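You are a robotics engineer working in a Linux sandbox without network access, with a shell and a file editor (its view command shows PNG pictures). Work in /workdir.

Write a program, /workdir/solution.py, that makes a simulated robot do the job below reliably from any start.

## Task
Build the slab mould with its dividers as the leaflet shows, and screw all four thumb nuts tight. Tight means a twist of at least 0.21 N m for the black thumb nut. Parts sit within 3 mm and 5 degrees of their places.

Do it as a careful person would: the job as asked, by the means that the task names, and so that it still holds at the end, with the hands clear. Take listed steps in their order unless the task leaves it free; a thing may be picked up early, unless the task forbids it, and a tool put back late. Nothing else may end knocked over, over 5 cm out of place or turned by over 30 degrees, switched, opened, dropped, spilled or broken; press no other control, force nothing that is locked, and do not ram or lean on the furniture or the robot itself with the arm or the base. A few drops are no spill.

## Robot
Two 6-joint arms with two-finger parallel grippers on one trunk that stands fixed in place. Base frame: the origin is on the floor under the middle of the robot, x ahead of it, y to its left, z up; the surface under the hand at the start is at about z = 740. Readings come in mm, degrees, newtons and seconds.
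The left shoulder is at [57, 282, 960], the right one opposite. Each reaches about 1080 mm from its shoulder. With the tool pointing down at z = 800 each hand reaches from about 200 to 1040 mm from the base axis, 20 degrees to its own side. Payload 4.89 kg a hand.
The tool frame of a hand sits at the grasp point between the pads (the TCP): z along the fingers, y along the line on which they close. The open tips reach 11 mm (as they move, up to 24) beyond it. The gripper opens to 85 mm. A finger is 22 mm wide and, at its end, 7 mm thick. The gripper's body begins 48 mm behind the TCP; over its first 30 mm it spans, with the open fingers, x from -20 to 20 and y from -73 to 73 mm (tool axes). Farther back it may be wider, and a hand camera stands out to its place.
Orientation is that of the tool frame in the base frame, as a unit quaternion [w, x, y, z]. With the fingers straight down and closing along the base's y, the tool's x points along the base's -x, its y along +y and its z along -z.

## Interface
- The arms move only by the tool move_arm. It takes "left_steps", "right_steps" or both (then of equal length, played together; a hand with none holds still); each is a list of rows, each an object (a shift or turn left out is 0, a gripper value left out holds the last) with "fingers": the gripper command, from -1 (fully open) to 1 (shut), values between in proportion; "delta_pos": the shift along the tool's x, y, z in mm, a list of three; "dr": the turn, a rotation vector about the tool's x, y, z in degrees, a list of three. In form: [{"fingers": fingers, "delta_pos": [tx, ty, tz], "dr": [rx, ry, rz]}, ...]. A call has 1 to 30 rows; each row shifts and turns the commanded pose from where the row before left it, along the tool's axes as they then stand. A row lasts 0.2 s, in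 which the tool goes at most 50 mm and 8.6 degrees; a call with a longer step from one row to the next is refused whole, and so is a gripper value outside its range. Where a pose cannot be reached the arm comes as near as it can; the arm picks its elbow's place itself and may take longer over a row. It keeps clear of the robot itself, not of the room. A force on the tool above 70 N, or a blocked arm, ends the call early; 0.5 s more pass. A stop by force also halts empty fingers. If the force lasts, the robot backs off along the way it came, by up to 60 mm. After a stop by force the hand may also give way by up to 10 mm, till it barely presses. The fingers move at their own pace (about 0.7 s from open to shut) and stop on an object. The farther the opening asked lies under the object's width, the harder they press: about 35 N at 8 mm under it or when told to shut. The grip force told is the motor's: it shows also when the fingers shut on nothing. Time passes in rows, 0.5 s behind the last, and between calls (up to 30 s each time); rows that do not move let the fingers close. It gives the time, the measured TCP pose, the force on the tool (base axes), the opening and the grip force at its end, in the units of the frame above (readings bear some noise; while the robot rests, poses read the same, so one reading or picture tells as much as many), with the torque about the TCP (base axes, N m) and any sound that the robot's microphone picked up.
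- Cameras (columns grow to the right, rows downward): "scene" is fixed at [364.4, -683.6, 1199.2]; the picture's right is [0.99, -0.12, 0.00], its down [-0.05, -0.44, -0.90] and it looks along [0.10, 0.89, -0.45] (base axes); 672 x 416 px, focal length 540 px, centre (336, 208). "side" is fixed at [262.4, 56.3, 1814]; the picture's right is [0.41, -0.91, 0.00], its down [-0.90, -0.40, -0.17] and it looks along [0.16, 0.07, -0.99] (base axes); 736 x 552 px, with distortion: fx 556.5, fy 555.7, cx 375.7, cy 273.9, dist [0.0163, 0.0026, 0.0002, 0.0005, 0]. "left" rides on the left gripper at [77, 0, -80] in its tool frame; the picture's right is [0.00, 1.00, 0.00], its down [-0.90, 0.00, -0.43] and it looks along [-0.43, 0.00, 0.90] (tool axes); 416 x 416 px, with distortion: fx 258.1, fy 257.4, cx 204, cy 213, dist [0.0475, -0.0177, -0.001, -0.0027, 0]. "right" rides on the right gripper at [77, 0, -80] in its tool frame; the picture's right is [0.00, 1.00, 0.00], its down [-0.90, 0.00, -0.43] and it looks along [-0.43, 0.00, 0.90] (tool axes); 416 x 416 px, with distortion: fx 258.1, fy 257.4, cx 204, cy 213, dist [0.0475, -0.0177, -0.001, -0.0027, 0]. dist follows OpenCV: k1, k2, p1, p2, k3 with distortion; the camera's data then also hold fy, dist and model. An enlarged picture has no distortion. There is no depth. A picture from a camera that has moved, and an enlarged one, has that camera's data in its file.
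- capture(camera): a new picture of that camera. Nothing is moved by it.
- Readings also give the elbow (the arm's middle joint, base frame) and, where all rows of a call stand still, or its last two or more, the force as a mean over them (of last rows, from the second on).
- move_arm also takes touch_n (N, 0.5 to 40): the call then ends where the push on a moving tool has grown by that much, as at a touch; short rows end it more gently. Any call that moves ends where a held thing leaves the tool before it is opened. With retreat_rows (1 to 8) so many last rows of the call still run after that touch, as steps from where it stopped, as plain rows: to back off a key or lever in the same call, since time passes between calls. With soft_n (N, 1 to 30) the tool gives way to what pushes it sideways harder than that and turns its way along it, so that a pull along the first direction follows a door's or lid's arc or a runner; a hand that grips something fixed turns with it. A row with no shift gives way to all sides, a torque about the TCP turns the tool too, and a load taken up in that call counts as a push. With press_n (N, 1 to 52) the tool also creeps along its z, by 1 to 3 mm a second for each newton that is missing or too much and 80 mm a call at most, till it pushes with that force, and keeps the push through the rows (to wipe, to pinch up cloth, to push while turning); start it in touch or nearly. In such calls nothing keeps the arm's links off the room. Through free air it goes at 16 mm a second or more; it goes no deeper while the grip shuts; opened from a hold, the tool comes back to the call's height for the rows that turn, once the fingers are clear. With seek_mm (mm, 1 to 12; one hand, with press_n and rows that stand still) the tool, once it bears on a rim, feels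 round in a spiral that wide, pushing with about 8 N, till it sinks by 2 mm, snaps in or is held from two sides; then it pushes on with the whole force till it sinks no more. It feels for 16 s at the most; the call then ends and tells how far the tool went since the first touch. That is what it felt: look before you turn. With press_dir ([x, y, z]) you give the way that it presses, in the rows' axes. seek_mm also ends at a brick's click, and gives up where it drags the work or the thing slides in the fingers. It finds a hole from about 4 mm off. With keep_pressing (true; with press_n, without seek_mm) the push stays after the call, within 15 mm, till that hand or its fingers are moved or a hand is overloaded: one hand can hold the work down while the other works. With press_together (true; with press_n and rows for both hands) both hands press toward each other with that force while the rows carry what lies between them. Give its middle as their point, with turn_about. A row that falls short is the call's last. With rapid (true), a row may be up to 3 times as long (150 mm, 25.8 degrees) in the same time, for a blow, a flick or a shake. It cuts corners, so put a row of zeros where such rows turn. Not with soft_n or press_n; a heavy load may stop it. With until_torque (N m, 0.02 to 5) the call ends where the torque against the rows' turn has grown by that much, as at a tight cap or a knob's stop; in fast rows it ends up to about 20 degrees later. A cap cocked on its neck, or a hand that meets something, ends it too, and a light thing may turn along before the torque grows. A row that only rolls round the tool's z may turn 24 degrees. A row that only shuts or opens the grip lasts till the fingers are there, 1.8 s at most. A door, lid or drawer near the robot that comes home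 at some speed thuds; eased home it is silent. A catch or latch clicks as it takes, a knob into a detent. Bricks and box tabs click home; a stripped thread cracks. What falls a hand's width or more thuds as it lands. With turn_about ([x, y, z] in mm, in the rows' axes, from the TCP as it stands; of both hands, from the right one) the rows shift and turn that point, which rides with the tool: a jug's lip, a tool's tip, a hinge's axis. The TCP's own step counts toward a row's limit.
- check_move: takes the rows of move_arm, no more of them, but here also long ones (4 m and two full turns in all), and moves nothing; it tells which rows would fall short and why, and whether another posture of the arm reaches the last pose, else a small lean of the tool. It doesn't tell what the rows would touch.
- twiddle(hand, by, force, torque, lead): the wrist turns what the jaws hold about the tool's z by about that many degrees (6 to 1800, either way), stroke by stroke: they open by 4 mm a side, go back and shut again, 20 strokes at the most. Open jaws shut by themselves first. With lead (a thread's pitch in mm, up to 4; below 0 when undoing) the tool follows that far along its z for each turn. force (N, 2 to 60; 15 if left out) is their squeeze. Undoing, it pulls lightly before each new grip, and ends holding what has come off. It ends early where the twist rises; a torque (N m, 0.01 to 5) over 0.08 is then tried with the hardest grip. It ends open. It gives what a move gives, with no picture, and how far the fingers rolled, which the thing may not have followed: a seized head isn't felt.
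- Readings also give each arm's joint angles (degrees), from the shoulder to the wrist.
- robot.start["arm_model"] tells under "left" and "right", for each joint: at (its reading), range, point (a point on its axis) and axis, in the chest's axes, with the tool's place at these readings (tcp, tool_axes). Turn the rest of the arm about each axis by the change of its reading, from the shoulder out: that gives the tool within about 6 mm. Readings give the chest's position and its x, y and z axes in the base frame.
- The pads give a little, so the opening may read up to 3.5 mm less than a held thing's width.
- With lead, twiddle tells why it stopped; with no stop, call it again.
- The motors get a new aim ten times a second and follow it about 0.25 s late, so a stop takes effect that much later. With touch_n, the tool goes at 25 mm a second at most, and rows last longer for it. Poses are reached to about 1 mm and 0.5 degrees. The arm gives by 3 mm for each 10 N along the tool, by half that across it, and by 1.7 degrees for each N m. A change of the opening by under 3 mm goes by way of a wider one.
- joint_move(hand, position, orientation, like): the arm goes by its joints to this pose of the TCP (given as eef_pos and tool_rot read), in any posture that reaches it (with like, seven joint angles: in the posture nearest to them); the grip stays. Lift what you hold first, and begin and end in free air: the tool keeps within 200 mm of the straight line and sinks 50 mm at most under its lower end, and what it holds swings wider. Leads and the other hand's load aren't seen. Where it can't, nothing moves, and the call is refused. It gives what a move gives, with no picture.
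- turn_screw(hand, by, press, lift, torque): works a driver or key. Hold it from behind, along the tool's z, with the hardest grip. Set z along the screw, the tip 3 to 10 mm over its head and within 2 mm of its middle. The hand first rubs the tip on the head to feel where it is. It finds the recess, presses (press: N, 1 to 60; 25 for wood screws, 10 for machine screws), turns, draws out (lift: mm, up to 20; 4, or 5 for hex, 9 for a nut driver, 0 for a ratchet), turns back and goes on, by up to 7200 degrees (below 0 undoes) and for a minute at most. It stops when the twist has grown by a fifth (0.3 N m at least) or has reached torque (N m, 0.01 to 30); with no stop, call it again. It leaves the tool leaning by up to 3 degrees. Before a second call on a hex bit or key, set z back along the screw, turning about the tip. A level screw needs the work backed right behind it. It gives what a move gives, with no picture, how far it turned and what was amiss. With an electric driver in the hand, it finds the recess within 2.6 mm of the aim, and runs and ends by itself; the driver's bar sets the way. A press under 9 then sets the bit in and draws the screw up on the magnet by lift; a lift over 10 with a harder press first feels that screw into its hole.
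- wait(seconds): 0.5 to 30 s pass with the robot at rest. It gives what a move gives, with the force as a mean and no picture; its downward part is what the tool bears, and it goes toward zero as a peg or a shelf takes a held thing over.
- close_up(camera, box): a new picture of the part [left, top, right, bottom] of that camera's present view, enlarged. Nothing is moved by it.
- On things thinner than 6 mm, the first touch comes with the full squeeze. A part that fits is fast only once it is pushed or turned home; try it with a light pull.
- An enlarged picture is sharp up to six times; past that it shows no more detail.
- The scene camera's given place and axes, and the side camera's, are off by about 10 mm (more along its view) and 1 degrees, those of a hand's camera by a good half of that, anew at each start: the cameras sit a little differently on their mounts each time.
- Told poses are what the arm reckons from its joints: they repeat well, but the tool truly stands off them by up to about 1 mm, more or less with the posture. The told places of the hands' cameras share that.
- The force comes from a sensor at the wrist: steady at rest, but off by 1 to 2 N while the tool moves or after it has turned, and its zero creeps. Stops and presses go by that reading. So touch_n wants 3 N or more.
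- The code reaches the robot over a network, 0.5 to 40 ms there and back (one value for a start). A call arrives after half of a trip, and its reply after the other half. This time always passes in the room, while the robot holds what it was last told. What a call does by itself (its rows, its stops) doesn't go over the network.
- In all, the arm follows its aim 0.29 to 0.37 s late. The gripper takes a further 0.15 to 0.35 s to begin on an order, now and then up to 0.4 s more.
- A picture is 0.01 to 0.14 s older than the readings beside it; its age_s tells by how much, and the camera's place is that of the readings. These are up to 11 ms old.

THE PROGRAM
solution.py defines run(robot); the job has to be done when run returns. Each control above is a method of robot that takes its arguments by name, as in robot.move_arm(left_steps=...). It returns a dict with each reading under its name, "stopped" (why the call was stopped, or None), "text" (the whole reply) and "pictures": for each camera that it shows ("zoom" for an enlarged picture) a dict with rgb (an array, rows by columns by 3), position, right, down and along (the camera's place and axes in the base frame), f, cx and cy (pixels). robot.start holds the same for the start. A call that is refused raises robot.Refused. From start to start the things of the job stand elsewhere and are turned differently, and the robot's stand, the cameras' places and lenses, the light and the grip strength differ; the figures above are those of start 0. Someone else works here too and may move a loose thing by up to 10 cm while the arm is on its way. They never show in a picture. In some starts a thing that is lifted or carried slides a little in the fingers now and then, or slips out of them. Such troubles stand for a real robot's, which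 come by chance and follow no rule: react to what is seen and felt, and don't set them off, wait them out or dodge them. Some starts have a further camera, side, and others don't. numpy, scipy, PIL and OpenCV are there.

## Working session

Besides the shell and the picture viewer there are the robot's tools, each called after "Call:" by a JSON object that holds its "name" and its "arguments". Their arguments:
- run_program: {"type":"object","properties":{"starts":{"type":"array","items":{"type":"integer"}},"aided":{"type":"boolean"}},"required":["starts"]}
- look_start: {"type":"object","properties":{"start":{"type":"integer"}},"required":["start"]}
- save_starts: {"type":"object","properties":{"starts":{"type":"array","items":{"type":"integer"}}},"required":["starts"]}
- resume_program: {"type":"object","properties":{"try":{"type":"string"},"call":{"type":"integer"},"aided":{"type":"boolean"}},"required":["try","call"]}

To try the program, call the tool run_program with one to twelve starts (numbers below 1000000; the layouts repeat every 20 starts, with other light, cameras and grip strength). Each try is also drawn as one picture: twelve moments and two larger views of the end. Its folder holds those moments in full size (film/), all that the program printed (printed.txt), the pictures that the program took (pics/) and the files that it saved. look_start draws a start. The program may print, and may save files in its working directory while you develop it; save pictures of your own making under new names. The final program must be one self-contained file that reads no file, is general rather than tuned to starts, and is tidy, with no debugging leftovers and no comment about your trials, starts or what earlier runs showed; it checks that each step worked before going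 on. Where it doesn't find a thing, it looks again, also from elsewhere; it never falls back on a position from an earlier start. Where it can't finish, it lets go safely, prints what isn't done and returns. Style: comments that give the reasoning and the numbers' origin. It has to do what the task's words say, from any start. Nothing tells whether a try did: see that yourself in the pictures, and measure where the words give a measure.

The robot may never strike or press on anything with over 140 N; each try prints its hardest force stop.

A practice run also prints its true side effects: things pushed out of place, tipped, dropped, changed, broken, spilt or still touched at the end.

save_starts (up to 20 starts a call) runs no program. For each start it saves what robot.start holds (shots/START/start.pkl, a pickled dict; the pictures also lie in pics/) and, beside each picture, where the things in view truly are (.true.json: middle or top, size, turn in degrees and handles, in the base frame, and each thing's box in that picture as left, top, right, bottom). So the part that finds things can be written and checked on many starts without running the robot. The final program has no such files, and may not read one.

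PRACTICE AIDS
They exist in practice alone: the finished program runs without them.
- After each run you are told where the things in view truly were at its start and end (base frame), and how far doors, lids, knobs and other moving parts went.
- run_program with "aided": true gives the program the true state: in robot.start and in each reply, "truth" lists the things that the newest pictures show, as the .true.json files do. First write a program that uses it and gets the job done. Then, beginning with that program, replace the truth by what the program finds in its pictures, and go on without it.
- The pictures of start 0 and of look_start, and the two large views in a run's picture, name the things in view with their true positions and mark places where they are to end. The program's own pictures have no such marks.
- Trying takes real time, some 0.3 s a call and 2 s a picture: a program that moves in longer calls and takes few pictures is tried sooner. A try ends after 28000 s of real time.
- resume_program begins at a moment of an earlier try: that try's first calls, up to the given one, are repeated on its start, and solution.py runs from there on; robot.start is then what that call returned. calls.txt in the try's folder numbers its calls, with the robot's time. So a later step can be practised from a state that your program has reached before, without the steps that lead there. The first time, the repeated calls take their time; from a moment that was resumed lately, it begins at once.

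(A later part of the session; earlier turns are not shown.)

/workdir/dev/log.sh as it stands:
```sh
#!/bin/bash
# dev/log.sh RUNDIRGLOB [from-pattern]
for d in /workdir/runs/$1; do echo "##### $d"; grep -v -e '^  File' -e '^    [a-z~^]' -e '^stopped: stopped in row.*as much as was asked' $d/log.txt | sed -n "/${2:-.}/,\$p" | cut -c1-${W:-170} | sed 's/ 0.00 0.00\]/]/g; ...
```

```bash
cd /workdir; grep -h "thumb nut .* t \|twiddled" runs/020_start[3589]/log.txt | cut -c1-110
```

```text
== far left thumb nut left t 1861.3 grip [0.00 0.00 12.00 | 0.00 0.00 0.00]
  twiddled 1140.0 False [0.36 -0.13 4.30 | 119.96 -0.13 -0.85] gap 43.5
  twiddled 1010.0 True [0.56 1.09 1.30 | -58.65 0.27 -0.30] gap 42.9
== near left thumb nut left t 2044.8 grip [0.00 0.00 12.00 | 0.00 0.00 0.00]
  twiddled 1150.0 False [-0.07 -0.31 3.80 | 110.06 0.02 0.01] gap 43.5
  twiddled 994.0 True [0.40 0.03 1.30 | -116.57 -0.69 -0.40] gap 44.2
== far right thumb nut left t 2233.6 grip [0.00 0.00 12.00 | 0.00 0.00 0.00]
  twiddled 1160.0 False [1.22 -0.54 5.40 | 100.39 0.52 0.83] gap 44.2
  twiddled 982.0 True [0.83 -0.77 0.80 | -105.62 -0.29 0.40] gap 44.2
== near right thumb nut right t 2431.9 grip [0.00 0.00 12.00 | 0.00 0.00 0.00]
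  twiddled 1110.0 False [0.27 0.25 3.30 | 150.18 0.05 0.26] gap 43.5
  twiddled 1087.0 False [-0.17 0.61 1.30 | -81.45 -0.11 0.23] gap 42.9
  twiddled 214.0 True [-0.63 1.27 -0.10 | -56.18 -0.13 -0.26] gap 44.2
== far left thumb nut left t 1032.4 grip [0.00 0.00 12.00 | 0.00 0.00 0.00]
  twiddled 1140.0 False [1.15 0.34 4.50 | 120.54 -0.73 1.00] gap 44.5
  twiddled 1005.0 True [1.14 0.34 1.30 | -71.45 0.45 0.29] gap 43.5
== near left thumb nut left t 1226.2 grip [0.00 0.00 12.00 | 0.00 0.00 0.00]
  twiddled 1140.0 False [0.92 0.61 4.60 | 120.29 -0.06 0.93] gap 44.1
  twiddled 1005.0 True [0.66 0.18 1.30 | -65.78 -0.80 0.44] gap 43.5
== far right thumb nut right t 1426.9 grip [0.00 0.00 12.00 | 0.00 0.00 0.00]
  twiddled 1110.0 False [-0.46 0.31 2.70 | 150.28 -0.67 0.29] gap 42.4
  twiddled 1027.0 True [-0.46 0.31 -1.00 | -86.72 -0.57 0.24] gap 42.8
== near right thumb nut right t 1615.6 grip [0.00 0.00 12.00 | 0.00 0.00 0.00]
  twiddled 1100.0 False [1.45 0.04 4.80 | 160.50 0.67 -0.49] gap 42.4
  twiddled 1047.0 True [0.89 0.79 0.50 | -105.15 -0.14 -0.21] gap 43.5
== far left thumb nut left t 986.7 grip [0.00 0.00 12.00 | 0.00 0.00 0.00]
  twiddled 1150.0 False [1.01 0.06 3.10 | 110.06 -0.52 0.27] gap 42.8
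  twiddled 992.0 True [0.86 0.65 0.80 | -114.91 -0.51 0.38] gap 43.6
== near left thumb nut left t 1174.3 grip [0.00 0.00 12.00 | 0.00 0.00 0.00]
  twiddled 1150.0 False [0.17 1.01 4.30 | 110.17 -0.70 0.71] gap 44.3
  twiddled 992.0 True [0.50 0.54 0.90 | -103.42 -0.14 -0.09] gap 43.9
== far right thumb nut left t 1363.9 grip [0.00 0.00 12.00 | 0.00 0.00 0.00]
  twiddled 1170.0 False [0.95 0.02 4.10 | 89.84 0.38 0.79] gap 43.9
  twiddled 880.0 False [0.30 0.57 0.60 | 88.35 0.05 0.80] gap 44.3
  twiddled 82.0 True [-0.47 0.20 1.70 | 140.90 0.34 -0.23] gap 42.8
== near right thumb nut left t 1568.5 grip [0.00 0.00 12.00 | 0.00 0.00 0.00]
  twiddled 1180.0 False [0.43 0.03 5.30 | 80.07 0.25 0.08] gap 44.3
  twiddled 880.0 False [0.23 -0.09 3.40 | 78.56 0.67 -0.21] gap 42.8
== far left thumb nut left t 952.9 grip [0.00 0.00 12.00 | 0.00 0.00 0.00]
  twiddled 1150.0 False [0.23 0.21 3.70 | 110.29 0.22 -0.43] gap 43.7
  twiddled 992.0 True [0.63 0.34 -0.10 | -109.24 0.02 -0.59] gap 43.7
== near left thumb nut left t 1143.1 grip [0.00 0.00 12.00 | 0.00 0.00 0.00]
  twiddled 1160.0 False [-0.85 0.12 7.00 | 100.04 -0.03 -1.15] gap 42.7
  twiddled 1160.0 False [-0.78 0.72 0.70 | 99.59 -0.08 -0.23] gap 43.9
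  twiddled 82.0 True [-0.52 1.25 0.30 | -107.73 -0.07 0.13] gap 43.7
== far right thumb nut right t 1355.2 grip [0.00 0.00 12.00 | 0.00 0.00 0.00]
  twiddled 1120.0 False [0.20 0.67 4.10 | 140.54 0.12 0.16] gap 43.9
  twiddled 1014.0 True [0.07 0.96 1.60 | -74.90 0.46 0.27] gap 42.7
```

Call:
{"name": "run_program", "arguments": {"starts": [20,22,26,27,30,32,33,34,36,37,38,39], "aided": true}}

```text
start 20: the program ran to its end; ended at 2055 s after 982 calls; force stops 0; side effects: none; picture: runs/024_start20/film.png
truly, at the start (base frame, mm): mould base middle [525.0, 164.0, 782.0], turned -91.0 degrees; long mould wall middle [553.0, 572.0, 762.0], turned 15.0 degrees; short mould wall middle [438.0, 408.0, 762.0], turned -94.0 degrees; long divider middle [478.0, -209.0, 783.0], turned 0.0 degrees; dark batten middle [355.0, 190.0, 747.0], turned 1.0 degrees; long mould wall middle [437.0, 464.0, 762.0], turned 0.0 degrees; short mould wall middle [477.0, 352.0, 762.0], turned 96.0 degrees; long divider middle [478.0, -245.0, 783.0], turned 0.0 degrees; dark batten middle [295.0, 257.0, 747.0], turned 179.0 degrees; short divider middle [478.0, -65.0, 783.0], turned 0.0 degrees; short divider middle [478.0, -101.0, 783.0], turned 0.0 degrees; short divider middle [478.0, -137.0, 783.0], turned 0.0 degrees; short divider middle [478.0, -173.0, 783.0], turned 0.0 degrees; black thumb nut middle [640.0, -114.0, 749.0], turned -38.0 degrees; black thumb nut middle [306.0, 79.0, 749.0], turned -176.0 degrees; black thumb nut middle [337.0, -116.0, 749.0], turned -6.0 degrees
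truly, at the end (base frame, mm): mould base middle [526.0, 164.0, 782.0], turned -91.0 degrees; long mould wall middle [615.0, 162.0, 779.0], turned 89.0 degrees; short mould wall middle [529.0, 280.0, 779.0], turned -92.0 degrees; long divider middle [500.0, 166.0, 788.0], turned -92.0 degrees; dark batten middle [529.0, 296.0, 809.0], turned 89.0 degrees; long mould wall middle [437.0, 167.0, 779.0], turned -91.0 degrees; short mould wall middle [523.0, 49.0, 779.0], turned 88.0 degrees; long divider middle [554.0, 164.0, 788.0], turned 89.0 degrees; dark batten middle [522.0, 33.0, 809.0], turned 89.0 degrees; short divider middle [528.0, 231.0, 788.0], turned -2.0 degrees; short divider middle [527.0, 187.0, 788.0], turned -2.0 degrees; short divider middle [526.0, 143.0, 788.0], turned -2.0 degrees; short divider middle [525.0, 99.0, 788.0], turned -2.0 degrees; black thumb nut middle [612.0, 31.0, 825.0], turned 51.0 degrees; black thumb nut middle [618.0, 295.0, 825.0], turned 48.0 degrees; black thumb nut middle [434.0, 34.0, 825.0], turned 91.0 degrees
Trying again: the long divider has slipped out of the fingers
Trying again: the right arm was stopped on its way: stopped in row 1 (right hand): the held thing left the tool; the commanded pose is now the measured one

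start 22: the program ran to its end; ended at 1390 s after 906 calls; force stops 0; side effects: none; picture: runs/024_start22/film.png
truly, at the start (base frame, mm): mould base middle [633.0, 91.0, 782.0], turned -99.0 degrees; long mould wall middle [697.0, 396.0, 762.0], turned 179.0 degrees; short mould wall middle [612.0, 304.0, 762.0], turned -86.0 degrees; long divider middle [648.0, -265.0, 783.0], turned -7.0 degrees; dark batten middle [469.0, 195.0, 747.0], turned -4.0 degrees; long mould wall middle [712.0, 520.0, 762.0], turned -9.0 degrees; short mould wall middle [465.0, 449.0, 762.0], turned 160.0 degrees; long divider middle [644.0, -301.0, 783.0], turned -7.0 degrees; dark batten middle [411.0, 236.0, 747.0], turned 179.0 degrees; short divider middle [665.0, -122.0, 783.0], turned -7.0 degrees; short divider middle [661.0, -158.0, 783.0], turned -7.0 degrees; short divider middle [657.0, -194.0, 783.0], turned -7.0 degrees; short divider middle [653.0, -229.0, 783.0], turned -7.0 degrees; black thumb nut middle [450.0, -150.0, 749.0], turned 72.0 degrees; black thumb nut middle [426.0, -88.0, 749.0], turned -149.0 degrees; black thumb nut middle [428.0, -7.0, 749.0], turned 115.0 degrees
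truly, at the end (base frame, mm): mould base middle [633.0, 91.0, 782.0], turned -99.0 degrees; long mould wall middle [545.0, 104.0, 779.0], turned -99.0 degrees; short mould wall middle [650.0, 205.0, 779.0], turned -99.0 degrees; long divider middle [606.0, 95.0, 788.0], turned 81.0 degrees; dark batten middle [469.0, 195.0, 747.0], turned -4.0 degrees; long mould wall middle [722.0, 77.0, 779.0], turned 81.0 degrees; short mould wall middle [616.0, -24.0, 779.0], turned 82.0 degrees; long divider middle [660.0, 87.0, 788.0], turned 81.0 degrees; dark batten middle [411.0, 236.0, 747.0], turned 179.0 degrees; short divider middle [637.0, 113.0, 788.0], turned -9.0 degrees; short divider middle [637.0, 278.0, 742.0], turned -10.0 degrees; short divider middle [630.0, 69.0, 788.0], turned -9.0 degrees; short divider middle [623.0, 26.0, 788.0], turned -9.0 degrees; black thumb nut middle [450.0, -150.0, 749.0], turned 72.0 degrees; black thumb nut middle [426.0, -88.0, 749.0], turned -149.0 degrees; black thumb nut middle [428.0, -7.0, 749.0], turned 115.0 degrees
Trying again: the short divider has slipped out of the fingers
Trying again: no loose short divider is to be seen
Trying again: no loose short divider is to be seen
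Trying again: no loose short divider is to be seen
Trying again: no loose short divider is to be seen
Trying again: no loose short divider is to be seen
Trying again: no loose short divider is to be seen
Trying again: no loose short divider is to be seen
Trying again: no loose short divider is to be seen
Trying again: no loose short divider is to be seen
solution.py", line 1477, in work
    self.fill(seats)
    ~~~~~~~~~^^^^^^^
  File "solution.py", line 1472, in fill
    raise GiveUp(f"no {seats[0].kind.name} went in at {ATTEMPTS} attempts")
<run_path>.GiveUp: no short divider went in at 9 attempts

start 26: the program ran to its end; ended at 702 s after 476 calls; force stops 0; side effects: none; picture: runs/024_start26/film.png
truly, at the start (base frame, mm): mould base middle [535.0, 30.0, 782.0], turned -97.0 degrees; long mould wall middle [431.0, 459.0, 762.0], turned 17.0 degrees; short mould wall middle [550.0, 311.0, 762.0], turned -79.0 degrees; long divider middle [536.0, -331.0, 783.0], turned -9.0 degrees; dark batten middle [358.0, 213.0, 747.0], turned -9.0 degrees; long mould wall middle [599.0, 370.0, 762.0], turned -1.0 degrees; short mould wall middle [562.0, 226.0, 762.0], turned -88.0 degrees; long divider middle [531.0, -367.0, 783.0], turned -9.0 degrees; dark batten middle [286.0, 86.0, 747.0], turned -3.0 degrees; short divider middle [558.0, -189.0, 783.0], turned -9.0 degrees; short divider middle [553.0, -224.0, 783.0], turned -9.0 degrees; short divider middle [547.0, -260.0, 783.0], turned -9.0 degrees; short divider middle [542.0, -296.0, 783.0], turned -9.0 degrees; black thumb nut middle [357.0, -84.0, 749.0], turned -84.0 degrees; black thumb nut middle [408.0, -263.0, 749.0], turned 122.0 degrees; black thumb nut middle [428.0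, 247.0, 749.0], turned -41.0 degrees
truly, at the end (base frame, mm): mould base middle [535.0, 30.0, 782.0], turned -97.0 degrees; long mould wall middle [623.0, 19.0, 779.0], turned 83.0 degrees; short mould wall middle [549.0, 145.0, 779.0], turned -97.0 degrees; long divider middle [508.0, 34.0, 788.0], turned 83.0 degrees; dark batten middle [358.0, 213.0, 747.0], turned -9.0 degrees; long mould wall middle [446.0, 41.0, 779.0], turned -97.0 degrees; short mould wall middle [521.0, -85.0, 779.0], turned 83.0 degrees; long divider middle [561.0, 27.0, 788.0], turned 83.0 degrees; dark batten middle [286.0, 86.0, 747.0], turned -3.0 degrees; short divider middle [558.0, -189.0, 783.0], turned -9.0 degrees; short divider middle [553.0, -224.0, 783.0], turned -9.0 degrees; short divider middle [547.0, -260.0, 783.0], turned -9.0 degrees; short divider middle [542.0, -296.0, 783.0], turned -9.0 degrees; black thumb nut middle [357.0, -84.0, 749.0], turned -84.0 degrees; black thumb nut middle [408.0, -263.0, 749.0], turned 122.0 degrees; black thumb nut middle [428.0, 247.0, 749.0], turned -41.0 degrees

    self.fit_part(held, grip, seat, target)
    ~~~~~~~~~~~~~^^^^^^^^^^^^^^^^^^^^^^^^^^
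  File "solution.py", line 1394, in fit_part
    raise GiveUp(f"the {seat.name} is not in its seat")
<run_path>.GiveUp: the near long divider is not in its seat

start 27: the program ran to its end; ended at 1582 s after 1017 calls; force stops 0; side effects: none; picture: runs/024_start27/film.png
truly, at the start (base frame, mm): mould base middle [470.0, 131.0, 782.0], turned -83.0 degrees; long mould wall middle [407.0, 518.0, 762.0], turned 175.0 degrees; short mould wall middle [493.0, 383.0, 762.0], turned -88.0 degrees; long divider middle [517.0, -220.0, 783.0], turned -6.0 degrees; dark batten middle [313.0, 316.0, 747.0], turned -4.0 degrees; long mould wall middle [413.0, 459.0, 762.0], turned 0.0 degrees; short mould wall middle [452.0, 316.0, 762.0], turned -92.0 degrees; long divider middle [513.0, -256.0, 783.0], turned -6.0 degrees; dark batten middle [241.0, 227.0, 747.0], turned -5.0 degrees; short divider middle [531.0, -77.0, 783.0], turned -6.0 degrees; short divider middle [528.0, -112.0, 783.0], turned -6.0 degrees; short divider middle [524.0, -148.0, 783.0], turned -6.0 degrees; short divider middle [520.0, -184.0, 783.0], turned -6.0 degrees; black thumb nut middle [322.0, -124.0, 749.0], turned 151.0 degrees; black thumb nut middle [325.0, -201.0, 749.0], turned -126.0 degrees; black thumb nut middle [311.0, 72.0, 749.0], turned 76.0 degrees
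truly, at the end (base frame, mm): mould base middle [470.0, 132.0, 782.0], turned -83.0 degrees; long mould wall middle [559.0, 143.0, 779.0], turned 97.0 degrees; short mould wall middle [457.0, 247.0, 779.0], turned -83.0 degrees; long divider middle [444.0, 128.0, 788.0], turned -83.0 degrees; dark batten middle [486.0, 0.0, 809.0], turned -83.0 degrees; long mould wall middle [382.0, 121.0, 779.0], turned -83.0 degrees; short mould wall middle [484.0, 17.0, 779.0], turned 97.0 degrees; long divider middle [497.0, 134.0, 788.0], turned -83.0 degrees; dark batten middle [241.0, 227.0, 747.0], turned -5.0 degrees; short divider middle [463.0, 196.0, 788.0], turned 7.0 degrees; short divider middle [468.0, 153.0, 788.0], turned 7.0 degrees; short divider middle [473.0, 109.0, 788.0], turned 7.0 degrees; short divider middle [478.0, 66.0, 788.0], turned 7.0 degrees; black thumb nut middle [322.0, -124.0, 749.0], turned 151.0 degrees; black thumb nut middle [325.0, -201.0, 749.0], turned -126.0 degrees; black thumb nut middle [311.0, 72.0, 749.0], turned 76.0 degrees
Trying again: the short divider has slipped out of the fingers
Trying again: the right arm was stopped on its way: stopped in row 8 (left hand): the arm was blocked (arm near the other arm); the commanded pose is now the measured one
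Trying again: the left arm was stopped on its way: stopped in row 21 (left hand): the arm was blocked (arm near the other arm); the commanded pose is now the measured one
Trying again: the right arm cannot reach [249. 277. 913.]
Trying again: the right arm cannot reach [249. 277. 913.]
Trying again: the batten is no longer where it was seen
Trying again: the right arm cannot reach [249. 277. 913.]
Trying again: the batten is no longer where it was seen
Trying again: the right arm cannot reach [249. 277. 913.]
Trying again: the right arm cannot reach [251. 279. 913.]
Trying again: the batten is no longer where it was seen
 File "solution.py", line 1477, in work
    self.fill(seats)
    ~~~~~~~~~^^^^^^^
  File "solution.py", line 1472, in fill
    raise GiveUp(f"no {seats[0].kind.name} went in at {ATTEMPTS} attempts")
<run_path>.GiveUp: no batten went in at 9 attempts

start 30: the program ran to its end; ended at 4672 s after 2935 calls; force stops 0; side effects: slab cross is still touched; picture: runs/024_start30/film.png
truly, at the start (base frame, mm): mould base middle [590.0, 181.0, 782.0], turned -85.0 degrees; long mould wall middle [513.0, 555.0, 762.0], turned -1.0 degrees; short mould wall middle [495.0, 657.0, 762.0], turned -129.0 degrees; long divider middle [614.0, -155.0, 783.0], turned 1.0 degrees; dark batten middle [414.0, 197.0, 747.0], turned -4.0 degrees; long mould wall middle [537.0, 478.0, 762.0], turned -16.0 degrees; short mould wall middle [606.0, 386.0, 762.0], turned -92.0 degrees; long divider middle [615.0, -191.0, 783.0], turned 1.0 degrees; dark batten middle [351.0, 278.0, 747.0], turned -1.0 degrees; short divider middle [613.0, -11.0, 783.0], turned 1.0 degrees; short divider middle [613.0, -47.0, 783.0], turned 1.0 degrees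; short divider middle [614.0, -83.0, 783.0], turned 1.0 degrees; short divider middle [614.0, -119.0, 783.0], turned 1.0 degrees; black thumb nut middle [341.0, -24.0, 749.0], turned -71.0 degrees; black thumb nut middle [327.0, 109.0, 749.0], turned 8.0 degrees; black thumb nut middle [480.0, -18.0, 749.0], turned 167.0 degrees
truly, at the end (base frame, mm): mould base middle [591.0, 180.0, 782.0], turned -85.0 degrees; long mould wall middle [680.0, 187.0, 779.0], turned 95.0 degrees; short mould wall middle [582.0, 295.0, 779.0], turned -85.0 degrees; long divider middle [564.0, 178.0, 788.0], turned -85.0 degrees; dark batten middle [414.0, 197.0, 747.0], turned -4.0 degrees; long mould wall middle [502.0, 172.0, 779.0], turned -85.0 degrees; short mould wall middle [600.0, 64.0, 779.0], turned 95.0 degrees; long divider middle [618.0, 182.0, 788.0], turned -85.0 degrees; dark batten middle [351.0, 278.0, 747.0], turned -1.0 degrees; short divider middle [613.0, -8.0, 783.0], turned 0.0 degrees; short divider middle [605.0, 115.0, 897.0], turned 4.0 degrees; short divider middle [586.0, 245.0, 788.0], turned 4.0 degrees; short divider middle [589.0, 201.0, 788.0], turned 5.0 degrees; black thumb nut middle [341.0, -24.0, 749.0], turned -71.0 degrees; black thumb nut middle [327.0, 109.0, 749.0], turned 8.0 degrees; black thumb nut middle [480.0, -18.0, 749.0], turned 167.0 degrees
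Trying again: the seat of the short divider 1 is not to be seen
Trying again: the short divider 1 does not go in
Trying again: the short divider 2 does not go in
Trying again: the short divider 2 does not go in
Trying again: the seat of the short divider 1 is not to be seen
Trying again: the short divider 1 does not go in
Trying again: the short divider 2 does not go in
Trying again: the short divider 2 does not go in
Trying again: the seat of the short divider 1 is not to be seen
Trying again: the short divider 1 does not go in
Trying again: the short divider 2 does not go in
Trying again: the short divider 2 does not go in
Trying again: the short divider 1 does not go in
Trying again: the short divider 1 does not go in
Trying again: the short divider 2 does not go in
Trying again: the short divider 2 does not go in
Trying again: the short divider 1 does not go in
solution.py", line 1477, in work
    self.fill(seats)
    ~~~~~~~~~^^^^^^^
  File "solution.py", line 1472, in fill
    raise GiveUp(f"no {seats[0].kind.name} went in at {ATTEMPTS} attempts")
<run_path>.GiveUp: no short divider went in at 9 attempts

start 32: the program ran to its end; ended at 2164 s after 1043 calls; force stops 0; side effects: none; picture: runs/024_start32/film.png
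truly, at the start (base frame, mm): mould base middle [558.0, 74.0, 782.0], turned -85.0 degrees; long mould wall middle [441.0, 480.0, 762.0], turned -3.0 degrees; short mould wall middle [455.0, 555.0, 762.0], turned -99.0 degrees; long divider middle [550.0, -305.0, 783.0], turned -5.0 degrees; dark batten middle [373.0, 100.0, 747.0], turned 8.0 degrees; long mould wall middle [450.0, 405.0, 762.0], turned 12.0 degrees; short mould wall middle [487.0, 332.0, 762.0], turned -86.0 degrees; long divider middle [546.0, -341.0, 783.0], turned -5.0 degrees; dark batten middle [312.0, 165.0, 747.0], turned 0.0 degrees; short divider middle [563.0, -162.0, 783.0], turned -5.0 degrees; short divider middle [560.0, -197.0, 783.0], turned -5.0 degrees; short divider middle [556.0, -233.0, 783.0], turned -5.0 degrees; short divider middle [553.0, -269.0, 783.0], turned -5.0 degrees; black thumb nut middle [303.0, -19.0, 749.0], turned -122.0 degrees; black thumb nut middle [290.0, -146.0, 749.0], turned -126.0 degrees; black thumb nut middle [332.0, -292.0, 749.0], turned 90.0 degrees
truly, at the end (base frame, mm): mould base middle [557.0, 74.0, 782.0], turned -85.0 degrees; long mould wall middle [647.0, 83.0, 779.0], turned 95.0 degrees; short mould wall middle [547.0, 189.0, 779.0], turned -85.0 degrees; long divider middle [532.0, 71.0, 788.0], turned -84.0 degrees; dark batten middle [544.0, 206.0, 809.0], turned 95.0 degrees; long mould wall middle [468.0, 66.0, 779.0], turned -85.0 degrees; short mould wall middle [569.0, -41.0, 779.0], turned 95.0 degrees; long divider middle [585.0, 76.0, 788.0], turned -84.0 degrees; dark batten middle [570.0, -57.0, 809.0], turned 95.0 degrees; short divider middle [552.0, 140.0, 788.0], turned 5.0 degrees; short divider middle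 [556.0, 96.0, 788.0], turned 6.0 degrees; short divider middle [561.0, 52.0, 788.0], turned 5.0 degrees; short divider middle [565.0, 8.0, 788.0], turned 5.0 degrees; black thumb nut middle [481.0, -65.0, 825.0], turned 16.0 degrees; black thumb nut middle [456.0, 197.0, 825.0], turned -32.0 degrees; black thumb nut middle [658.0, -49.0, 825.0], turned -178.0 degrees
Trying again: the thumb nut has slipped out of the fingers

start 33: the program ran to its end; ended at 965 s after 580 calls; force stops 0; side effects: none; picture: runs/024_start33/film.png
truly, at the start (base frame, mm): mould base middle [522.0, 97.0, 782.0], turned -91.0 degrees; long mould wall middle [531.0, 569.0, 762.0], turned -36.0 degrees; short mould wall middle [549.0, 345.0, 762.0], turned -80.0 degrees; long divider middle [527.0, -241.0, 783.0], turned 9.0 degrees; dark batten middle [355.0, 115.0, 747.0], turned -8.0 degrees; long mould wall middle [557.0, 428.0, 762.0], turned 176.0 degrees; short mould wall middle [516.0, 283.0, 762.0], turned -98.0 degrees; long divider middle [532.0, -276.0, 783.0], turned 9.0 degrees; dark batten middle [287.0, 308.0, 747.0], turned 2.0 degrees; short divider middle [505.0, -98.0, 783.0], turned 9.0 degrees; short divider middle [511.0, -134.0, 783.0], turned 9.0 degrees; short divider middle [516.0, -170.0, 783.0], turned 9.0 degrees; short divider middle [521.0, -205.0, 783.0], turned 9.0 degrees; black thumb nut middle [345.0, -175.0, 749.0], turned -64.0 degrees; black thumb nut middle [316.0, -36.0, 749.0], turned 80.0 degrees; black thumb nut middle [385.0, 284.0, 749.0], turned -22.0 degrees
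truly, at the end (base frame, mm): mould base middle [522.0, 97.0, 782.0], turned -91.0 degrees; long mould wall middle [611.0, 96.0, 779.0], turned 89.0 degrees; short mould wall middle [524.0, 213.0, 779.0], turned -91.0 degrees; long divider middle [527.0, -241.0, 783.0], turned 9.0 degrees; dark batten middle [355.0, 115.0, 747.0], turned -8.0 degrees; long mould wall middle [433.0, 99.0, 779.0], turned -91.0 degrees; short mould wall middle [502.0, 98.0, 764.0], turned -11.0 degrees; long divider middle [532.0, -276.0, 783.0], turned 9.0 degrees; dark batten middle [287.0, 308.0, 747.0], turned 2.0 degrees; short divider middle [505.0, -98.0, 783.0], turned 9.0 degrees; short divider middle [511.0, -134.0, 783.0], turned 9.0 degrees; short divider middle [516.0, -170.0, 783.0], turned 9.0 degrees; short divider middle [521.0, -205.0, 783.0], turned 9.0 degrees; black thumb nut middle [345.0, -175.0, 749.0], turned -64.0 degrees; black thumb nut middle [316.0, -36.0, 749.0], turned 80.0 degrees; black thumb nut middle [385.0, 284.0, 749.0], turned -22.0 degrees
Trying again: the short wall has slipped out of the fingers
Trying again: no loose short wall is to be seen
Trying again: no loose short wall is to be seen
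Trying again: no loose short wall is to be seen
Trying again: no loose short wall is to be seen
Trying again: no loose short wall is to be seen
Trying again: no loose short wall is to be seen
Trying again: no loose short wall is to be seen
e "solution.py", line 1477, in work
    self.fill(seats)
    ~~~~~~~~~^^^^^^^
  File "solution.py", line 1472, in fill
    raise GiveUp(f"no {seats[0].kind.name} went in at {ATTEMPTS} attempts")
<run_path>.GiveUp: no short wall went in at 9 attempts

start 34: the program ran to its end; ended at 2107 s after 993 calls; force stops 0; side effects: none; picture: runs/024_start34/film.png
truly, at the start (base frame, mm): mould base middle [476.0, 135.0, 782.0], turned 91.0 degrees; long mould wall middle [432.0, 565.0, 762.0], turned -12.0 degrees; short mould wall middle [350.0, 379.0, 762.0], turned -90.0 degrees; long divider middle [461.0, -248.0, 783.0], turned -11.0 degrees; dark batten middle [314.0, 174.0, 747.0], turned -3.0 degrees; long mould wall middle [397.0, 466.0, 762.0], turned 5.0 degrees; short mould wall middle [469.0, 332.0, 762.0], turned -84.0 degrees; long divider middle [455.0, -283.0, 783.0], turned -11.0 degrees; dark batten middle [261.0, 227.0, 747.0], turned -2.0 degrees; short divider middle [488.0, -106.0, 783.0], turned -11.0 degrees; short divider middle [481.0, -142.0, 783.0], turned -11.0 degrees; short divider middle [475.0, -177.0, 783.0], turned -11.0 degrees; short divider middle [468.0, -213.0, 783.0], turned -11.0 degrees; black thumb nut middle [276.0, -4.0, 749.0], turned -154.0 degrees; black thumb nut middle [306.0, -167.0, 749.0], turned 83.0 degrees; black thumb nut middle [225.0, 89.0, 749.0], turned -19.0 degrees
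truly, at the end (base frame, mm): mould base middle [476.0, 136.0, 782.0], turned 91.0 degrees; long mould wall middle [565.0, 137.0, 779.0], turned 91.0 degrees; short mould wall middle [474.0, 252.0, 779.0], turned -89.0 degrees; long divider middle [449.0, 136.0, 788.0], turned -89.0 degrees; dark batten middle [477.0, 4.0, 809.0], turned -89.0 degrees; long mould wall middle [386.0, 135.0, 779.0], turned -89.0 degrees; short mould wall middle [478.0, 21.0, 779.0], turned 91.0 degrees; long divider middle [503.0, 137.0, 788.0], turned -89.0 degrees; dark batten middle [474.0, 268.0, 809.0], turned -89.0 degrees; short divider middle [476.0, 202.0, 788.0], turned 1.0 degrees; short divider middle [476.0, 158.0, 788.0], turned 1.0 degrees; short divider middle [477.0, 114.0, 788.0], turned 1.0 degrees; short divider middle [477.0, 70.0, 788.0], turned 1.0 degrees; black thumb nut middle [385.0, 267.0, 825.0], turned 57.0 degrees; black thumb nut middle [388.0, 3.0, 825.0], turned 178.0 degrees; black thumb nut middle [563.0, 269.0, 825.0], turned 73.0 degrees
Trying again: the right arm was stopped on its way: stopped in row 8 (left hand): the arm was blocked (arm near the other arm); the commanded pose is now the measured one
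Trying again: the left arm was stopped on its way: stopped in row 21 (left hand): the arm was blocked (arm near the other arm); the commanded pose is now the measured one

start 36: the program ran to its end; ended at 2053 s after 953 calls; force stops 0; side effects: none; picture: runs/024_start36/film.png
truly, at the start (base frame, mm): mould base middle [556.0, 24.0, 782.0], turned -94.0 degrees; long mould wall middle [486.0, 414.0, 762.0], turned 178.0 degrees; short mould wall middle [573.0, 266.0, 762.0], turned -85.0 degrees; long divider middle [546.0, -354.0, 783.0], turned -7.0 degrees; dark batten middle [375.0, 18.0, 747.0], turned 0.0 degrees; long mould wall middle [458.0, 360.0, 762.0], turned 0.0 degrees; short mould wall middle [504.0, 215.0, 762.0], turned 98.0 degrees; long divider middle [542.0, -389.0, 783.0], turned -7.0 degrees; dark batten middle [302.0, 123.0, 747.0], turned -7.0 degrees; short divider middle [565.0, -211.0, 783.0], turned -7.0 degrees; short divider middle [560.0, -247.0, 783.0], turned -7.0 degrees; short divider middle [556.0, -282.0, 783.0], turned -7.0 degrees; short divider middle [551.0, -318.0, 783.0], turned -7.0 degrees; black thumb nut middle [277.0, -30.0, 749.0], turned 155.0 degrees; black thumb nut middle [296.0, -175.0, 749.0], turned 99.0 degrees; black thumb nut middle [408.0, -166.0, 749.0], turned 74.0 degrees
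truly, at the end (base frame, mm): mould base middle [554.0, 24.0, 782.0], turned -95.0 degrees; long mould wall middle [643.0, 17.0, 779.0], turned 85.0 degrees; short mould wall middle [563.0, 139.0, 779.0], turned -95.0 degrees; long divider middle [528.0, 26.0, 788.0], turned 86.0 degrees; dark batten middle [565.0, 155.0, 809.0], turned -95.0 degrees; long mould wall middle [465.0, 31.0, 779.0], turned -95.0 degrees; short mould wall middle [545.0, -91.0, 779.0], turned 85.0 degrees; long divider middle [581.0, 22.0, 788.0], turned 86.0 degrees; dark batten middle [543.0, -107.0, 809.0], turned -95.0 degrees; short divider middle [559.0, 90.0, 788.0], turned -5.0 degrees; short divider middle [556.0, 46.0, 788.0], turned -4.0 degrees; short divider middle [553.0, 2.0, 788.0], turned -4.0 degrees; short divider middle [549.0, -42.0, 788.0], turned -5.0 degrees; black thumb nut middle [654.0, 149.0, 825.0], turned -4.0 degrees; black thumb nut middle [632.0, -114.0, 825.0], turned -167.0 degrees; black thumb nut middle [476.0, 163.0, 825.0], turned 168.0 degrees
Trying again: the batten is no longer where it was seen

start 37: the program ran to its end; ended at 1564 s after 984 calls; force stops 0; side effects: none; picture: runs/024_start37/film.png
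truly, at the start (base frame, mm): mould base middle [510.0, 138.0, 782.0], turned -93.0 degrees; long mould wall middle [414.0, 603.0, 762.0], turned 130.0 degrees; short mould wall middle [439.0, 387.0, 762.0], turned -86.0 degrees; long divider middle [490.0, -253.0, 783.0], turned -4.0 degrees; dark batten middle [336.0, 236.0, 747.0], turned 3.0 degrees; long mould wall middle [392.0, 457.0, 762.0], turned -1.0 degrees; short mould wall middle [455.0, 324.0, 762.0], turned -93.0 degrees; long divider middle [488.0, -289.0, 783.0], turned -4.0 degrees; dark batten middle [264.0, 281.0, 747.0], turned 6.0 degrees; short divider middle [500.0, -110.0, 783.0], turned -4.0 degrees; short divider middle [498.0, -146.0, 783.0], turned -4.0 degrees; short divider middle [495.0, -182.0, 783.0], turned -4.0 degrees; short divider middle [493.0, -218.0, 783.0], turned -4.0 degrees; black thumb nut middle [304.0, -159.0, 749.0], turned 19.0 degrees; black thumb nut middle [311.0, 54.0, 749.0], turned 7.0 degrees; black thumb nut middle [240.0, -21.0, 749.0], turned -74.0 degrees
truly, at the end (base frame, mm): mould base middle [510.0, 138.0, 782.0], turned -93.0 degrees; long mould wall middle [599.0, 133.0, 779.0], turned 87.0 degrees; short mould wall middle [515.0, 253.0, 779.0], turned -93.0 degrees; long divider middle [483.0, 139.0, 788.0], turned 87.0 degrees; dark batten middle [336.0, 236.0, 747.0], turned 3.0 degrees; long mould wall middle [421.0, 142.0, 779.0], turned -93.0 degrees; short mould wall middle [504.0, 22.0, 779.0], turned 87.0 degrees; long divider middle [537.0, 137.0, 788.0], turned 87.0 degrees; dark batten middle [264.0, 281.0, 747.0], turned 6.0 degrees; short divider middle [513.0, 204.0, 788.0], turned -3.0 degrees; short divider middle [511.0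, 160.0, 788.0], turned -3.0 degrees; short divider middle [509.0, 116.0, 788.0], turned -3.0 degrees; short divider middle [507.0, 72.0, 788.0], turned -3.0 degrees; black thumb nut middle [304.0, -159.0, 749.0], turned 19.0 degrees; black thumb nut middle [311.0, 54.0, 749.0], turned 7.0 degrees; black thumb nut middle [240.0, -21.0, 749.0], turned -74.0 degrees
Trying again: the left arm cannot reach [264. 281. 792.]
Trying again: the left arm cannot reach [264. 281. 792.]
Trying again: the left arm cannot reach [264. 281. 792.]
Trying again: the left arm cannot reach [264. 281. 792.]
Trying again: the left arm cannot reach [264. 281. 792.]
Trying again: the left arm cannot reach [264. 281. 792.]
Trying again: the left arm cannot reach [264. 281. 792.]
Trying again: the left arm cannot reach [264. 281. 792.]
Trying again: the left arm cannot reach [264. 281. 792.]
 File "solution.py", line 1477, in work
    self.fill(seats)
    ~~~~~~~~~^^^^^^^
  File "solution.py", line 1472, in fill
    raise GiveUp(f"no {seats[0].kind.name} went in at {ATTEMPTS} attempts")
<run_path>.GiveUp: no batten went in at 9 attempts

start 38: the program ran to its end; ended at 2039 s after 938 calls; force stops 0; side effects: none; picture: runs/024_start38/film.png
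truly, at the start (base frame, mm): mould base middle [481.0, 147.0, 782.0], turned -85.0 degrees; long mould wall middle [496.0, 499.0, 762.0], turned -4.0 degrees; short mould wall middle [313.0, 360.0, 762.0], turned 94.0 degrees; long divider middle [419.0, -203.0, 783.0], turned -14.0 degrees; dark batten middle [311.0, 207.0, 747.0], turned 0.0 degrees; long mould wall middle [512.0, 609.0, 762.0], turned -5.0 degrees; short mould wall middle [544.0, 369.0, 762.0], turned -80.0 degrees; long divider middle [411.0, -238.0, 783.0], turned -14.0 degrees; dark batten middle [264.0, 207.0, 747.0], turned 1.0 degrees; short divider middle [455.0, -64.0, 783.0], turned -14.0 degrees; short divider middle [446.0, -99.0, 783.0], turned -14.0 degrees; short divider middle [437.0, -134.0, 783.0], turned -14.0 degrees; short divider middle [428.0, -168.0, 783.0], turned -14.0 degrees; black thumb nut middle [270.0, 34.0, 749.0], turned 149.0 degrees; black thumb nut middle [291.0, -129.0, 749.0], turned -76.0 degrees; black thumb nut middle [216.0, 139.0, 749.0], turned 92.0 degrees
truly, at the end (base frame, mm): mould base middle [480.0, 147.0, 782.0], turned -85.0 degrees; long mould wall middle [391.0, 138.0, 779.0], turned -85.0 degrees; short mould wall middle [490.0, 31.0, 779.0], turned 95.0 degrees; long divider middle [453.0, 144.0, 788.0], turned -85.0 degrees; dark batten middle [467.0, 278.0, 809.0], turned 95.0 degrees; long mould wall middle [569.0, 155.0, 779.0], turned 95.0 degrees; short mould wall middle [470.0, 262.0, 779.0], turned -85.0 degrees; long divider middle [506.0, 149.0, 788.0], turned -85.0 degrees; dark batten middle [491.0, 15.0, 809.0], turned 95.0 degrees; short divider middle [474.0, 212.0, 788.0], turned 5.0 degrees; short divider middle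 [478.0, 168.0, 788.0], turned 5.0 degrees; short divider middle [481.0, 125.0, 788.0], turned 5.0 degrees; short divider middle [485.0, 81.0, 788.0], turned 5.0 degrees; black thumb nut middle [379.0, 270.0, 825.0], turned -127.0 degrees; black thumb nut middle [403.0, 7.0, 825.0], turned 14.0 degrees; black thumb nut middle [556.0, 287.0, 825.0], turned -63.0 degrees

start 39: the program ran to its end; ended at 2399 s after 1316 calls; force stops 0; side effects: none; picture: runs/024_start39/film.png
truly, at the start (base frame, mm): mould base middle [497.0, -2.0, 782.0], turned 82.0 degrees; long mould wall middle [481.0, 417.0, 762.0], turned -23.0 degrees; short mould wall middle [390.0, 252.0, 762.0], turned -98.0 degrees; long divider middle [451.0, -396.0, 783.0], turned -30.0 degrees; dark batten middle [327.0, 40.0, 747.0], turned 1.0 degrees; long mould wall middle [449.0, 305.0, 762.0], turned -2.0 degrees; short mould wall middle [449.0, 187.0, 762.0], turned -87.0 degrees; long divider middle [433.0, -427.0, 783.0], turned -30.0 degrees; dark batten middle [277.0, 76.0, 747.0], turned -177.0 degrees; short divider middle [524.0, -271.0, 783.0], turned -30.0 degrees; short divider middle [506.0, -302.0, 783.0], turned -30.0 degrees; short divider middle [488.0, -334.0, 783.0], turned -30.0 degrees; short divider middle [470.0, -365.0, 783.0], turned -30.0 degrees; black thumb nut middle [221.0, 219.0, 749.0], turned -140.0 degrees; black thumb nut middle [342.0, -153.0, 749.0], turned 170.0 degrees; black thumb nut middle [298.0, -222.0, 749.0], turned 125.0 degrees
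truly, at the end (base frame, mm): mould base middle [497.0, -2.0, 782.0], turned 82.0 degrees; long mould wall middle [585.0, -15.0, 779.0], turned 82.0 degrees; short mould wall middle [514.0, 112.0, 779.0], turned -98.0 degrees; long divider middle [470.0, 2.0, 788.0], turned 81.0 degrees; dark batten middle [517.0, 128.0, 809.0], turned 82.0 degrees; long mould wall middle [409.0, 11.0, 779.0], turned -98.0 degrees; short mould wall middle [480.0, -116.0, 779.0], turned 82.0 degrees; long divider middle [524.0, -6.0, 788.0], turned 81.0 degrees; dark batten middle [479.0, -132.0, 809.0], turned -98.0 degrees; short divider middle [507.0, 63.0, 788.0], turned -8.0 degrees; short divider middle [500.0, 20.0, 788.0], turned -8.0 degrees; short divider middle [494.0, -24.0, 788.0], turned -9.0 degrees; short divider middle [487.0, -67.0, 788.0], turned -8.0 degrees; black thumb nut middle [221.0, 219.0, 749.0], turned -140.0 degrees; black thumb nut middle [604.0, 115.0, 825.0], turned -158.0 degrees; black thumb nut middle [566.0, -146.0, 825.0], turned -138.0 degrees
Trying again: neither hand finds a way to take the thumb nut
Trying again: neither hand finds a way to take the thumb nut
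Trying again: neither hand finds a way to take the thumb nut
Trying again: neither hand finds a way to take the thumb nut
Trying again: neither hand finds a way to take the thumb nut
Trying again: neither hand finds a way to take the thumb nut
Trying again: neither hand finds a way to take the thumb nut
Trying again: neither hand finds a way to take the thumb nut
Trying again: neither hand finds a way to take the thumb nut
Trying again: neither hand finds a way to take the thumb nut
le "solution.py", line 1477, in work
    self.fill(seats)
    ~~~~~~~~~^^^^^^^
  File "solution.py", line 1472, in fill
    raise GiveUp(f"no {seats[0].kind.name} went in at {ATTEMPTS} attempts")
<run_path>.GiveUp: no thumb nut went in at 9 attempts
```

```bash
cd /workdir
grep -h "  placed" runs/024_*/log.txt | awk '{print $2}' | sort -n | tr '\n' ' '; echo; dev/log.sh 024_start26 'near long divider' | tail -22; echo; grep -n -B6 -A3 "slipped\|left the tool" runs/024_start{20,22,27,32,33}/log.txt | cut -c1-200 | grep -v "####\|align"
```

```text
-6.45 -2.01 -2.01 -1.91 -1.91 -1.81 -1.73 -1.64 -1.64 -1.54 -1.54 -1.51 -1.44 -1.44 -1.44 -1.44 -1.41 -1.41 -1.41 -1.41 -1.41 -1.38 -1.38 -1.34 -1.34 -1.34 -1.34 -1.31 -1.29 -1.29 -1.28 -1.28 -1.28 -1.24 -1.19 -1.19 -1.19 -1.18 -1.18 -1.13 -1.09 -1.09 -1.03 -0.99 -0.99 -0.99 -0.99 -0.99 -0.98 -0.95 -0.93 -0.93 -0.89 -0.78 -0.68 -0.63 -0.58 -0.55 -0.55 -0.53 -0.53 -0.53 -0.49 -0.49 -0.45 -0.45 -0.45 -0.45 -0.45 -0.43 -0.41 -0.37 -0.37 -0.37 -0.35 -0.35 -0.33 -0.33 -0.33 -0.31 -0.31 -0.27 -0.25 -0.25 -0.21 -0.21 -0.19 -0.19 -0.15 -0.15 -0.15 -0.15 -0.15 -0.15 -0.13 -0.11 -0.11 -0.05 -0.05 -0.05 -0.05 -0.03 -0.03 -0.01 0.05 0.06 0.1 0.1 0.13 0.16 0.16 0.16 0.2 0.2 0.29 0.33 0.43 0.43 0.53 
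  TRUE in hand [  1.7  -0.5 -28.1   0. ] zext 63.0 call 454
  guide [517.48 -83.98 802.55 | -7.01] al 1.00 ac 0.95 g -0.07
  guide off [0.04 0.24 0.  ]
  guide [545.78 145.07 802.55 | 172.99] al 1.00 ac 1.00 g -0.31
  guide off [-0.16  0.11  0.  ]
  span -0.2 turn -0.03
  align 0 0.25
  down [-0.12 0.08 56.33 | -0.09 -0.12 0.00] [0. 0. 0.] [0. 0. 0.]
  down [-0.22 0.17 54.43 | -0.09 -0.12 0.00] [ 0.8 -0.6  0.1] [ 0.07  0.1  -0.01]
  down [-0.31 0.06 52.23 | -0.09 -0.12 0.00] [ 0.5 -0.4  0.6] [ 0.05  0.05 -0.01]
  down [0.01 -0.01 51.03 | -0.09 -0.12 0.00] [ 0.1 -0.4  0.3] [ 0.04  0.   -0.01]
  down [-0.29 -0.04 48.73 | -0.09 -0.12 0.00] [ 0.6 -0.1  0.5] [-0.    0.08  0.  ]
  down [-0.10 0.08 46.33 | -0.09 -0.12 0.00] [ 0.8 -0.3  1.1] [ 0.02  0.11 -0.01]
  down [-0.01 0.19 44.53 | -0.09 -0.12 0.00] [ 0.4 -0.  -0.3] [ 0.    0.06 -0.01]
  down [-0.27 -0.04 42.33 | -0.09 -0.13 -0.16] [ 0.5 -0.8  0.2] [0.04 0.08 0.01]
  down [-0.06 -0.12 40.33 | -0.09 -0.12 0.00] [ 0.1 -0.2  0.7] [-0.04  0.06  0.01]
  seated True [-0.04 -0.43 0.73 | -0.09 -0.12 0.00]
  placed -6.45
Traceback (most recent call last):
<run_path>.GiveUp: the near long divider is not in its seat


runs/024_start20/log.txt-184-  fits [479.28 -208.28 814.23 | -0.00 0.00 0.00] along 1.00 across 1.00 g 0.00
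runs/024_start20/log.txt-185-== near long divider right t 589.3 grip [0.00 0.00 -4.00 | 0.00 0.00 0.00]
runs/024_start20/log.txt-186-  sight [-1.13 -0.57 0.00 | 0.08 0.00 -0.00] 1.00 1.00 g 0.02 gap 11.8
runs/024_start20/log.txt-188-  sight [-3.00 0.36 -0.00 | 0.00 0.00 0.00] 0.00 0.99 g 0.00 gap 4.1
runs/024_start20/log.txt-189-  in hand [0.21 0.36 4.22 | 0.00 0.10 0.00]
runs/024_start20/log.txt:190:!! failure: the long divider has slipped out of the fingers
runs/024_start20/log.txt:191:stopped: stopped in row 1 (right hand): the held thing left the tool; the commanded pose is now the measured one
runs/024_start20/log.txt:192:!! failure: the right arm was stopped on its way: stopped in row 1 (right hand): the held thing left the tool; the commanded pose is now the measured one
runs/024_start20/log.txt-194-inspect long divider [479.28 -208.28 815.61 | -0.00 0.00 0.00] -> [478.78 -207.28 815.61 | 0.00 0.00 0.00]
runs/024_start20/log.txt-195-  fits [480.87 -207.97 814.26 | -0.26 0.00 0.00] along 1.00 across 1.00 g 0.00
--
runs/024_start22/log.txt-389-  down [0.98 0.14 24.13 | 0.06 0.39 -0.15] [-4.9 -1.7  4. ] [ 0.05 -0.07 -0.08]
runs/024_start22/log.txt-390-  down [0.86 -0.38 24.13 | 0.06 0.41 0.08] [-1.8 -0.5  4. ] [ 0.1  -0.04 -0.04]
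runs/024_start22/log.txt-391-  down [0.81 0.62 24.13 | 0.52 0.29 -0.03] [ 0.3 -1.5  4.4] [ 0.06 -0.07 -0.03]
runs/024_start22/log.txt-392-  down [-1.24 0.81 24.13 | 0.52 0.29 -0.03] [ 1.4 -0.5  3.8] [ 0.06 -0.05 -0.02]
runs/024_start22/log.txt-393-   stud score 0.76 contrast 1.00 spread 6.1
runs/024_start22/log.txt-394-  guide off [-0.2  0.1  0. ]
runs/024_start22/log.txt:395:stopped: stopped in row 10 (right hand): the held thing left the tool; the commanded pose is now the measured one
runs/024_start22/log.txt:396:!! failure: the short divider has slipped out of the fingers
runs/024_start22/log.txt-398-!!TRUE new place short divider [637.0, 278.0, 742.0] yaw -10.0 tilt 90 call 682 t 1012.1
runs/024_start22/log.txt-399-inspect short divider [662.15 -157.89 815.29 | 173.17 0.00 0.00] -> [663.15 -122.39 815.29 | 173.00 0.00 0.00]
--
runs/024_start27/log.txt-350-== short divider 3 right t 949.3 grip [0.00 0.00 -4.00 | 180.00 0.00 0.00]
runs/024_start27/log.txt-351-missed by [-0.14 -0.68 -1.84 | 0.03 0.13 0.22]
runs/024_start27/log.txt-352-  sight [0.81 -0.27 0.00 | -0.05 0.00 -0.00] 1.00 1.00 g 0.04 gap 12.4
runs/024_start27/log.txt-354-  sight [0.67 -0.13 -0.00 | 0.00 0.00 0.00] 1.00 1.00 g 0.05 gap 4.1
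runs/024_start27/log.txt-355-  in hand [0.02 0.13 4.03 | -180.00 0.28 0.00]
runs/024_start27/log.txt:356:stopped: stopped in row 9 (right hand): the held thing left the tool; the commanded pose is now the measured one
runs/024_start27/log.txt:357:!! failure: the short divider has slipped out of the fingers
runs/024_start27/log.txt-359-inspect short divider [528.20 -112.64 815.24 | 174.12 0.00 0.00] -> [524.70 -111.64 815.24 | 174.00 0.00 0.00]
runs/024_start27/log.txt-360-  fits [528.33 -112.25 813.83 | 174.18 0.00 0.00] along 1.00 across 1.00 g 0.00
--
runs/024_start32/log.txt-506-  sight [0.58 -0.03 0.00 | -0.00 0.00 -0.00] 0.83 0.98 g 0.12 gap 29.2
runs/024_start32/log.txt-507-  in hand [-0.09 -0.03 -12.52 | 0.00 -0.11 0.00]
runs/024_start32/log.txt-508-  TRUE in hand [  0.7   0.2 -21.5   1. ] zext 19.0 call 906
runs/024_start32/log.txt-509-   stud score 0.74 contrast 1.00 spread 7.3
runs/024_start32/log.txt-510-  guide off [ 0.07 -0.39  0.  ]
runs/024_start32/log.txt:511:stopped: stopped in row 7 (right hand): the held thing left the tool; the commanded pose is now the measured one
runs/024_start32/log.txt:512:!! failure: the thumb nut has slipped out of the fingers
runs/024_start32/log.txt-514-!!TRUE new place black thumb nut [460.0, 282.0, 749.0] yaw -73.0 tilt 0 call 911 t 1520.0
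runs/024_start32/log.txt-515-inspect thumb nut [302.28 -20.10 758.88 | 0.00 0.00 0.00] -> [289.78 -145.10 758.88 | 0.00 0.00 0.00]
--
runs/024_start33/log.txt-120-  fits [520.13 97.73 800.19 | 89.32 0.00 0.00] along 1.00 across 1.00 g -0.00 [520.03 100.29 792.60 | -90.62 0.00 0.00] along 0.19 across 0.93 g -0.00
runs/024_start33/log.txt-121-== right short wall left t 483.9 grip [0.00 0.00 -8.00 | 0.00 0.00 0.00]
runs/024_start33/log.txt-122-  sight [-0.24 -0.28 0.00 | 0.07 0.00 0.00] 1.00 0.84 g -0.32 gap 22.8
runs/024_start33/log.txt-124-  sight [-0.38 0.02 -0.00 | -0.00 0.00 -0.00] 1.00 1.00 g -0.05 gap 14.8
runs/024_start33/log.txt-125-  in hand [-0.34 0.02 8.18 | 0.00 -0.01 0.00]
runs/024_start33/log.txt:126:stopped: stopped in row 8 (left hand): the held thing left the tool; the commanded pose is now the measured one
runs/024_start33/log.txt:127:!! failure: the short wall has slipped out of the fingers
runs/024_start33/log.txt-129-!!TRUE new place short mould wall [502.0, 98.0, 764.0] yaw -11.0 tilt 90 call 354 t 506.5
runs/024_start33/log.txt-130-inspect short wall [520.13 97.73 802.15 | 89.32 0.00 0.00] -> [503.13 97.23 802.15 | 76.00 0.00 0.00]
```

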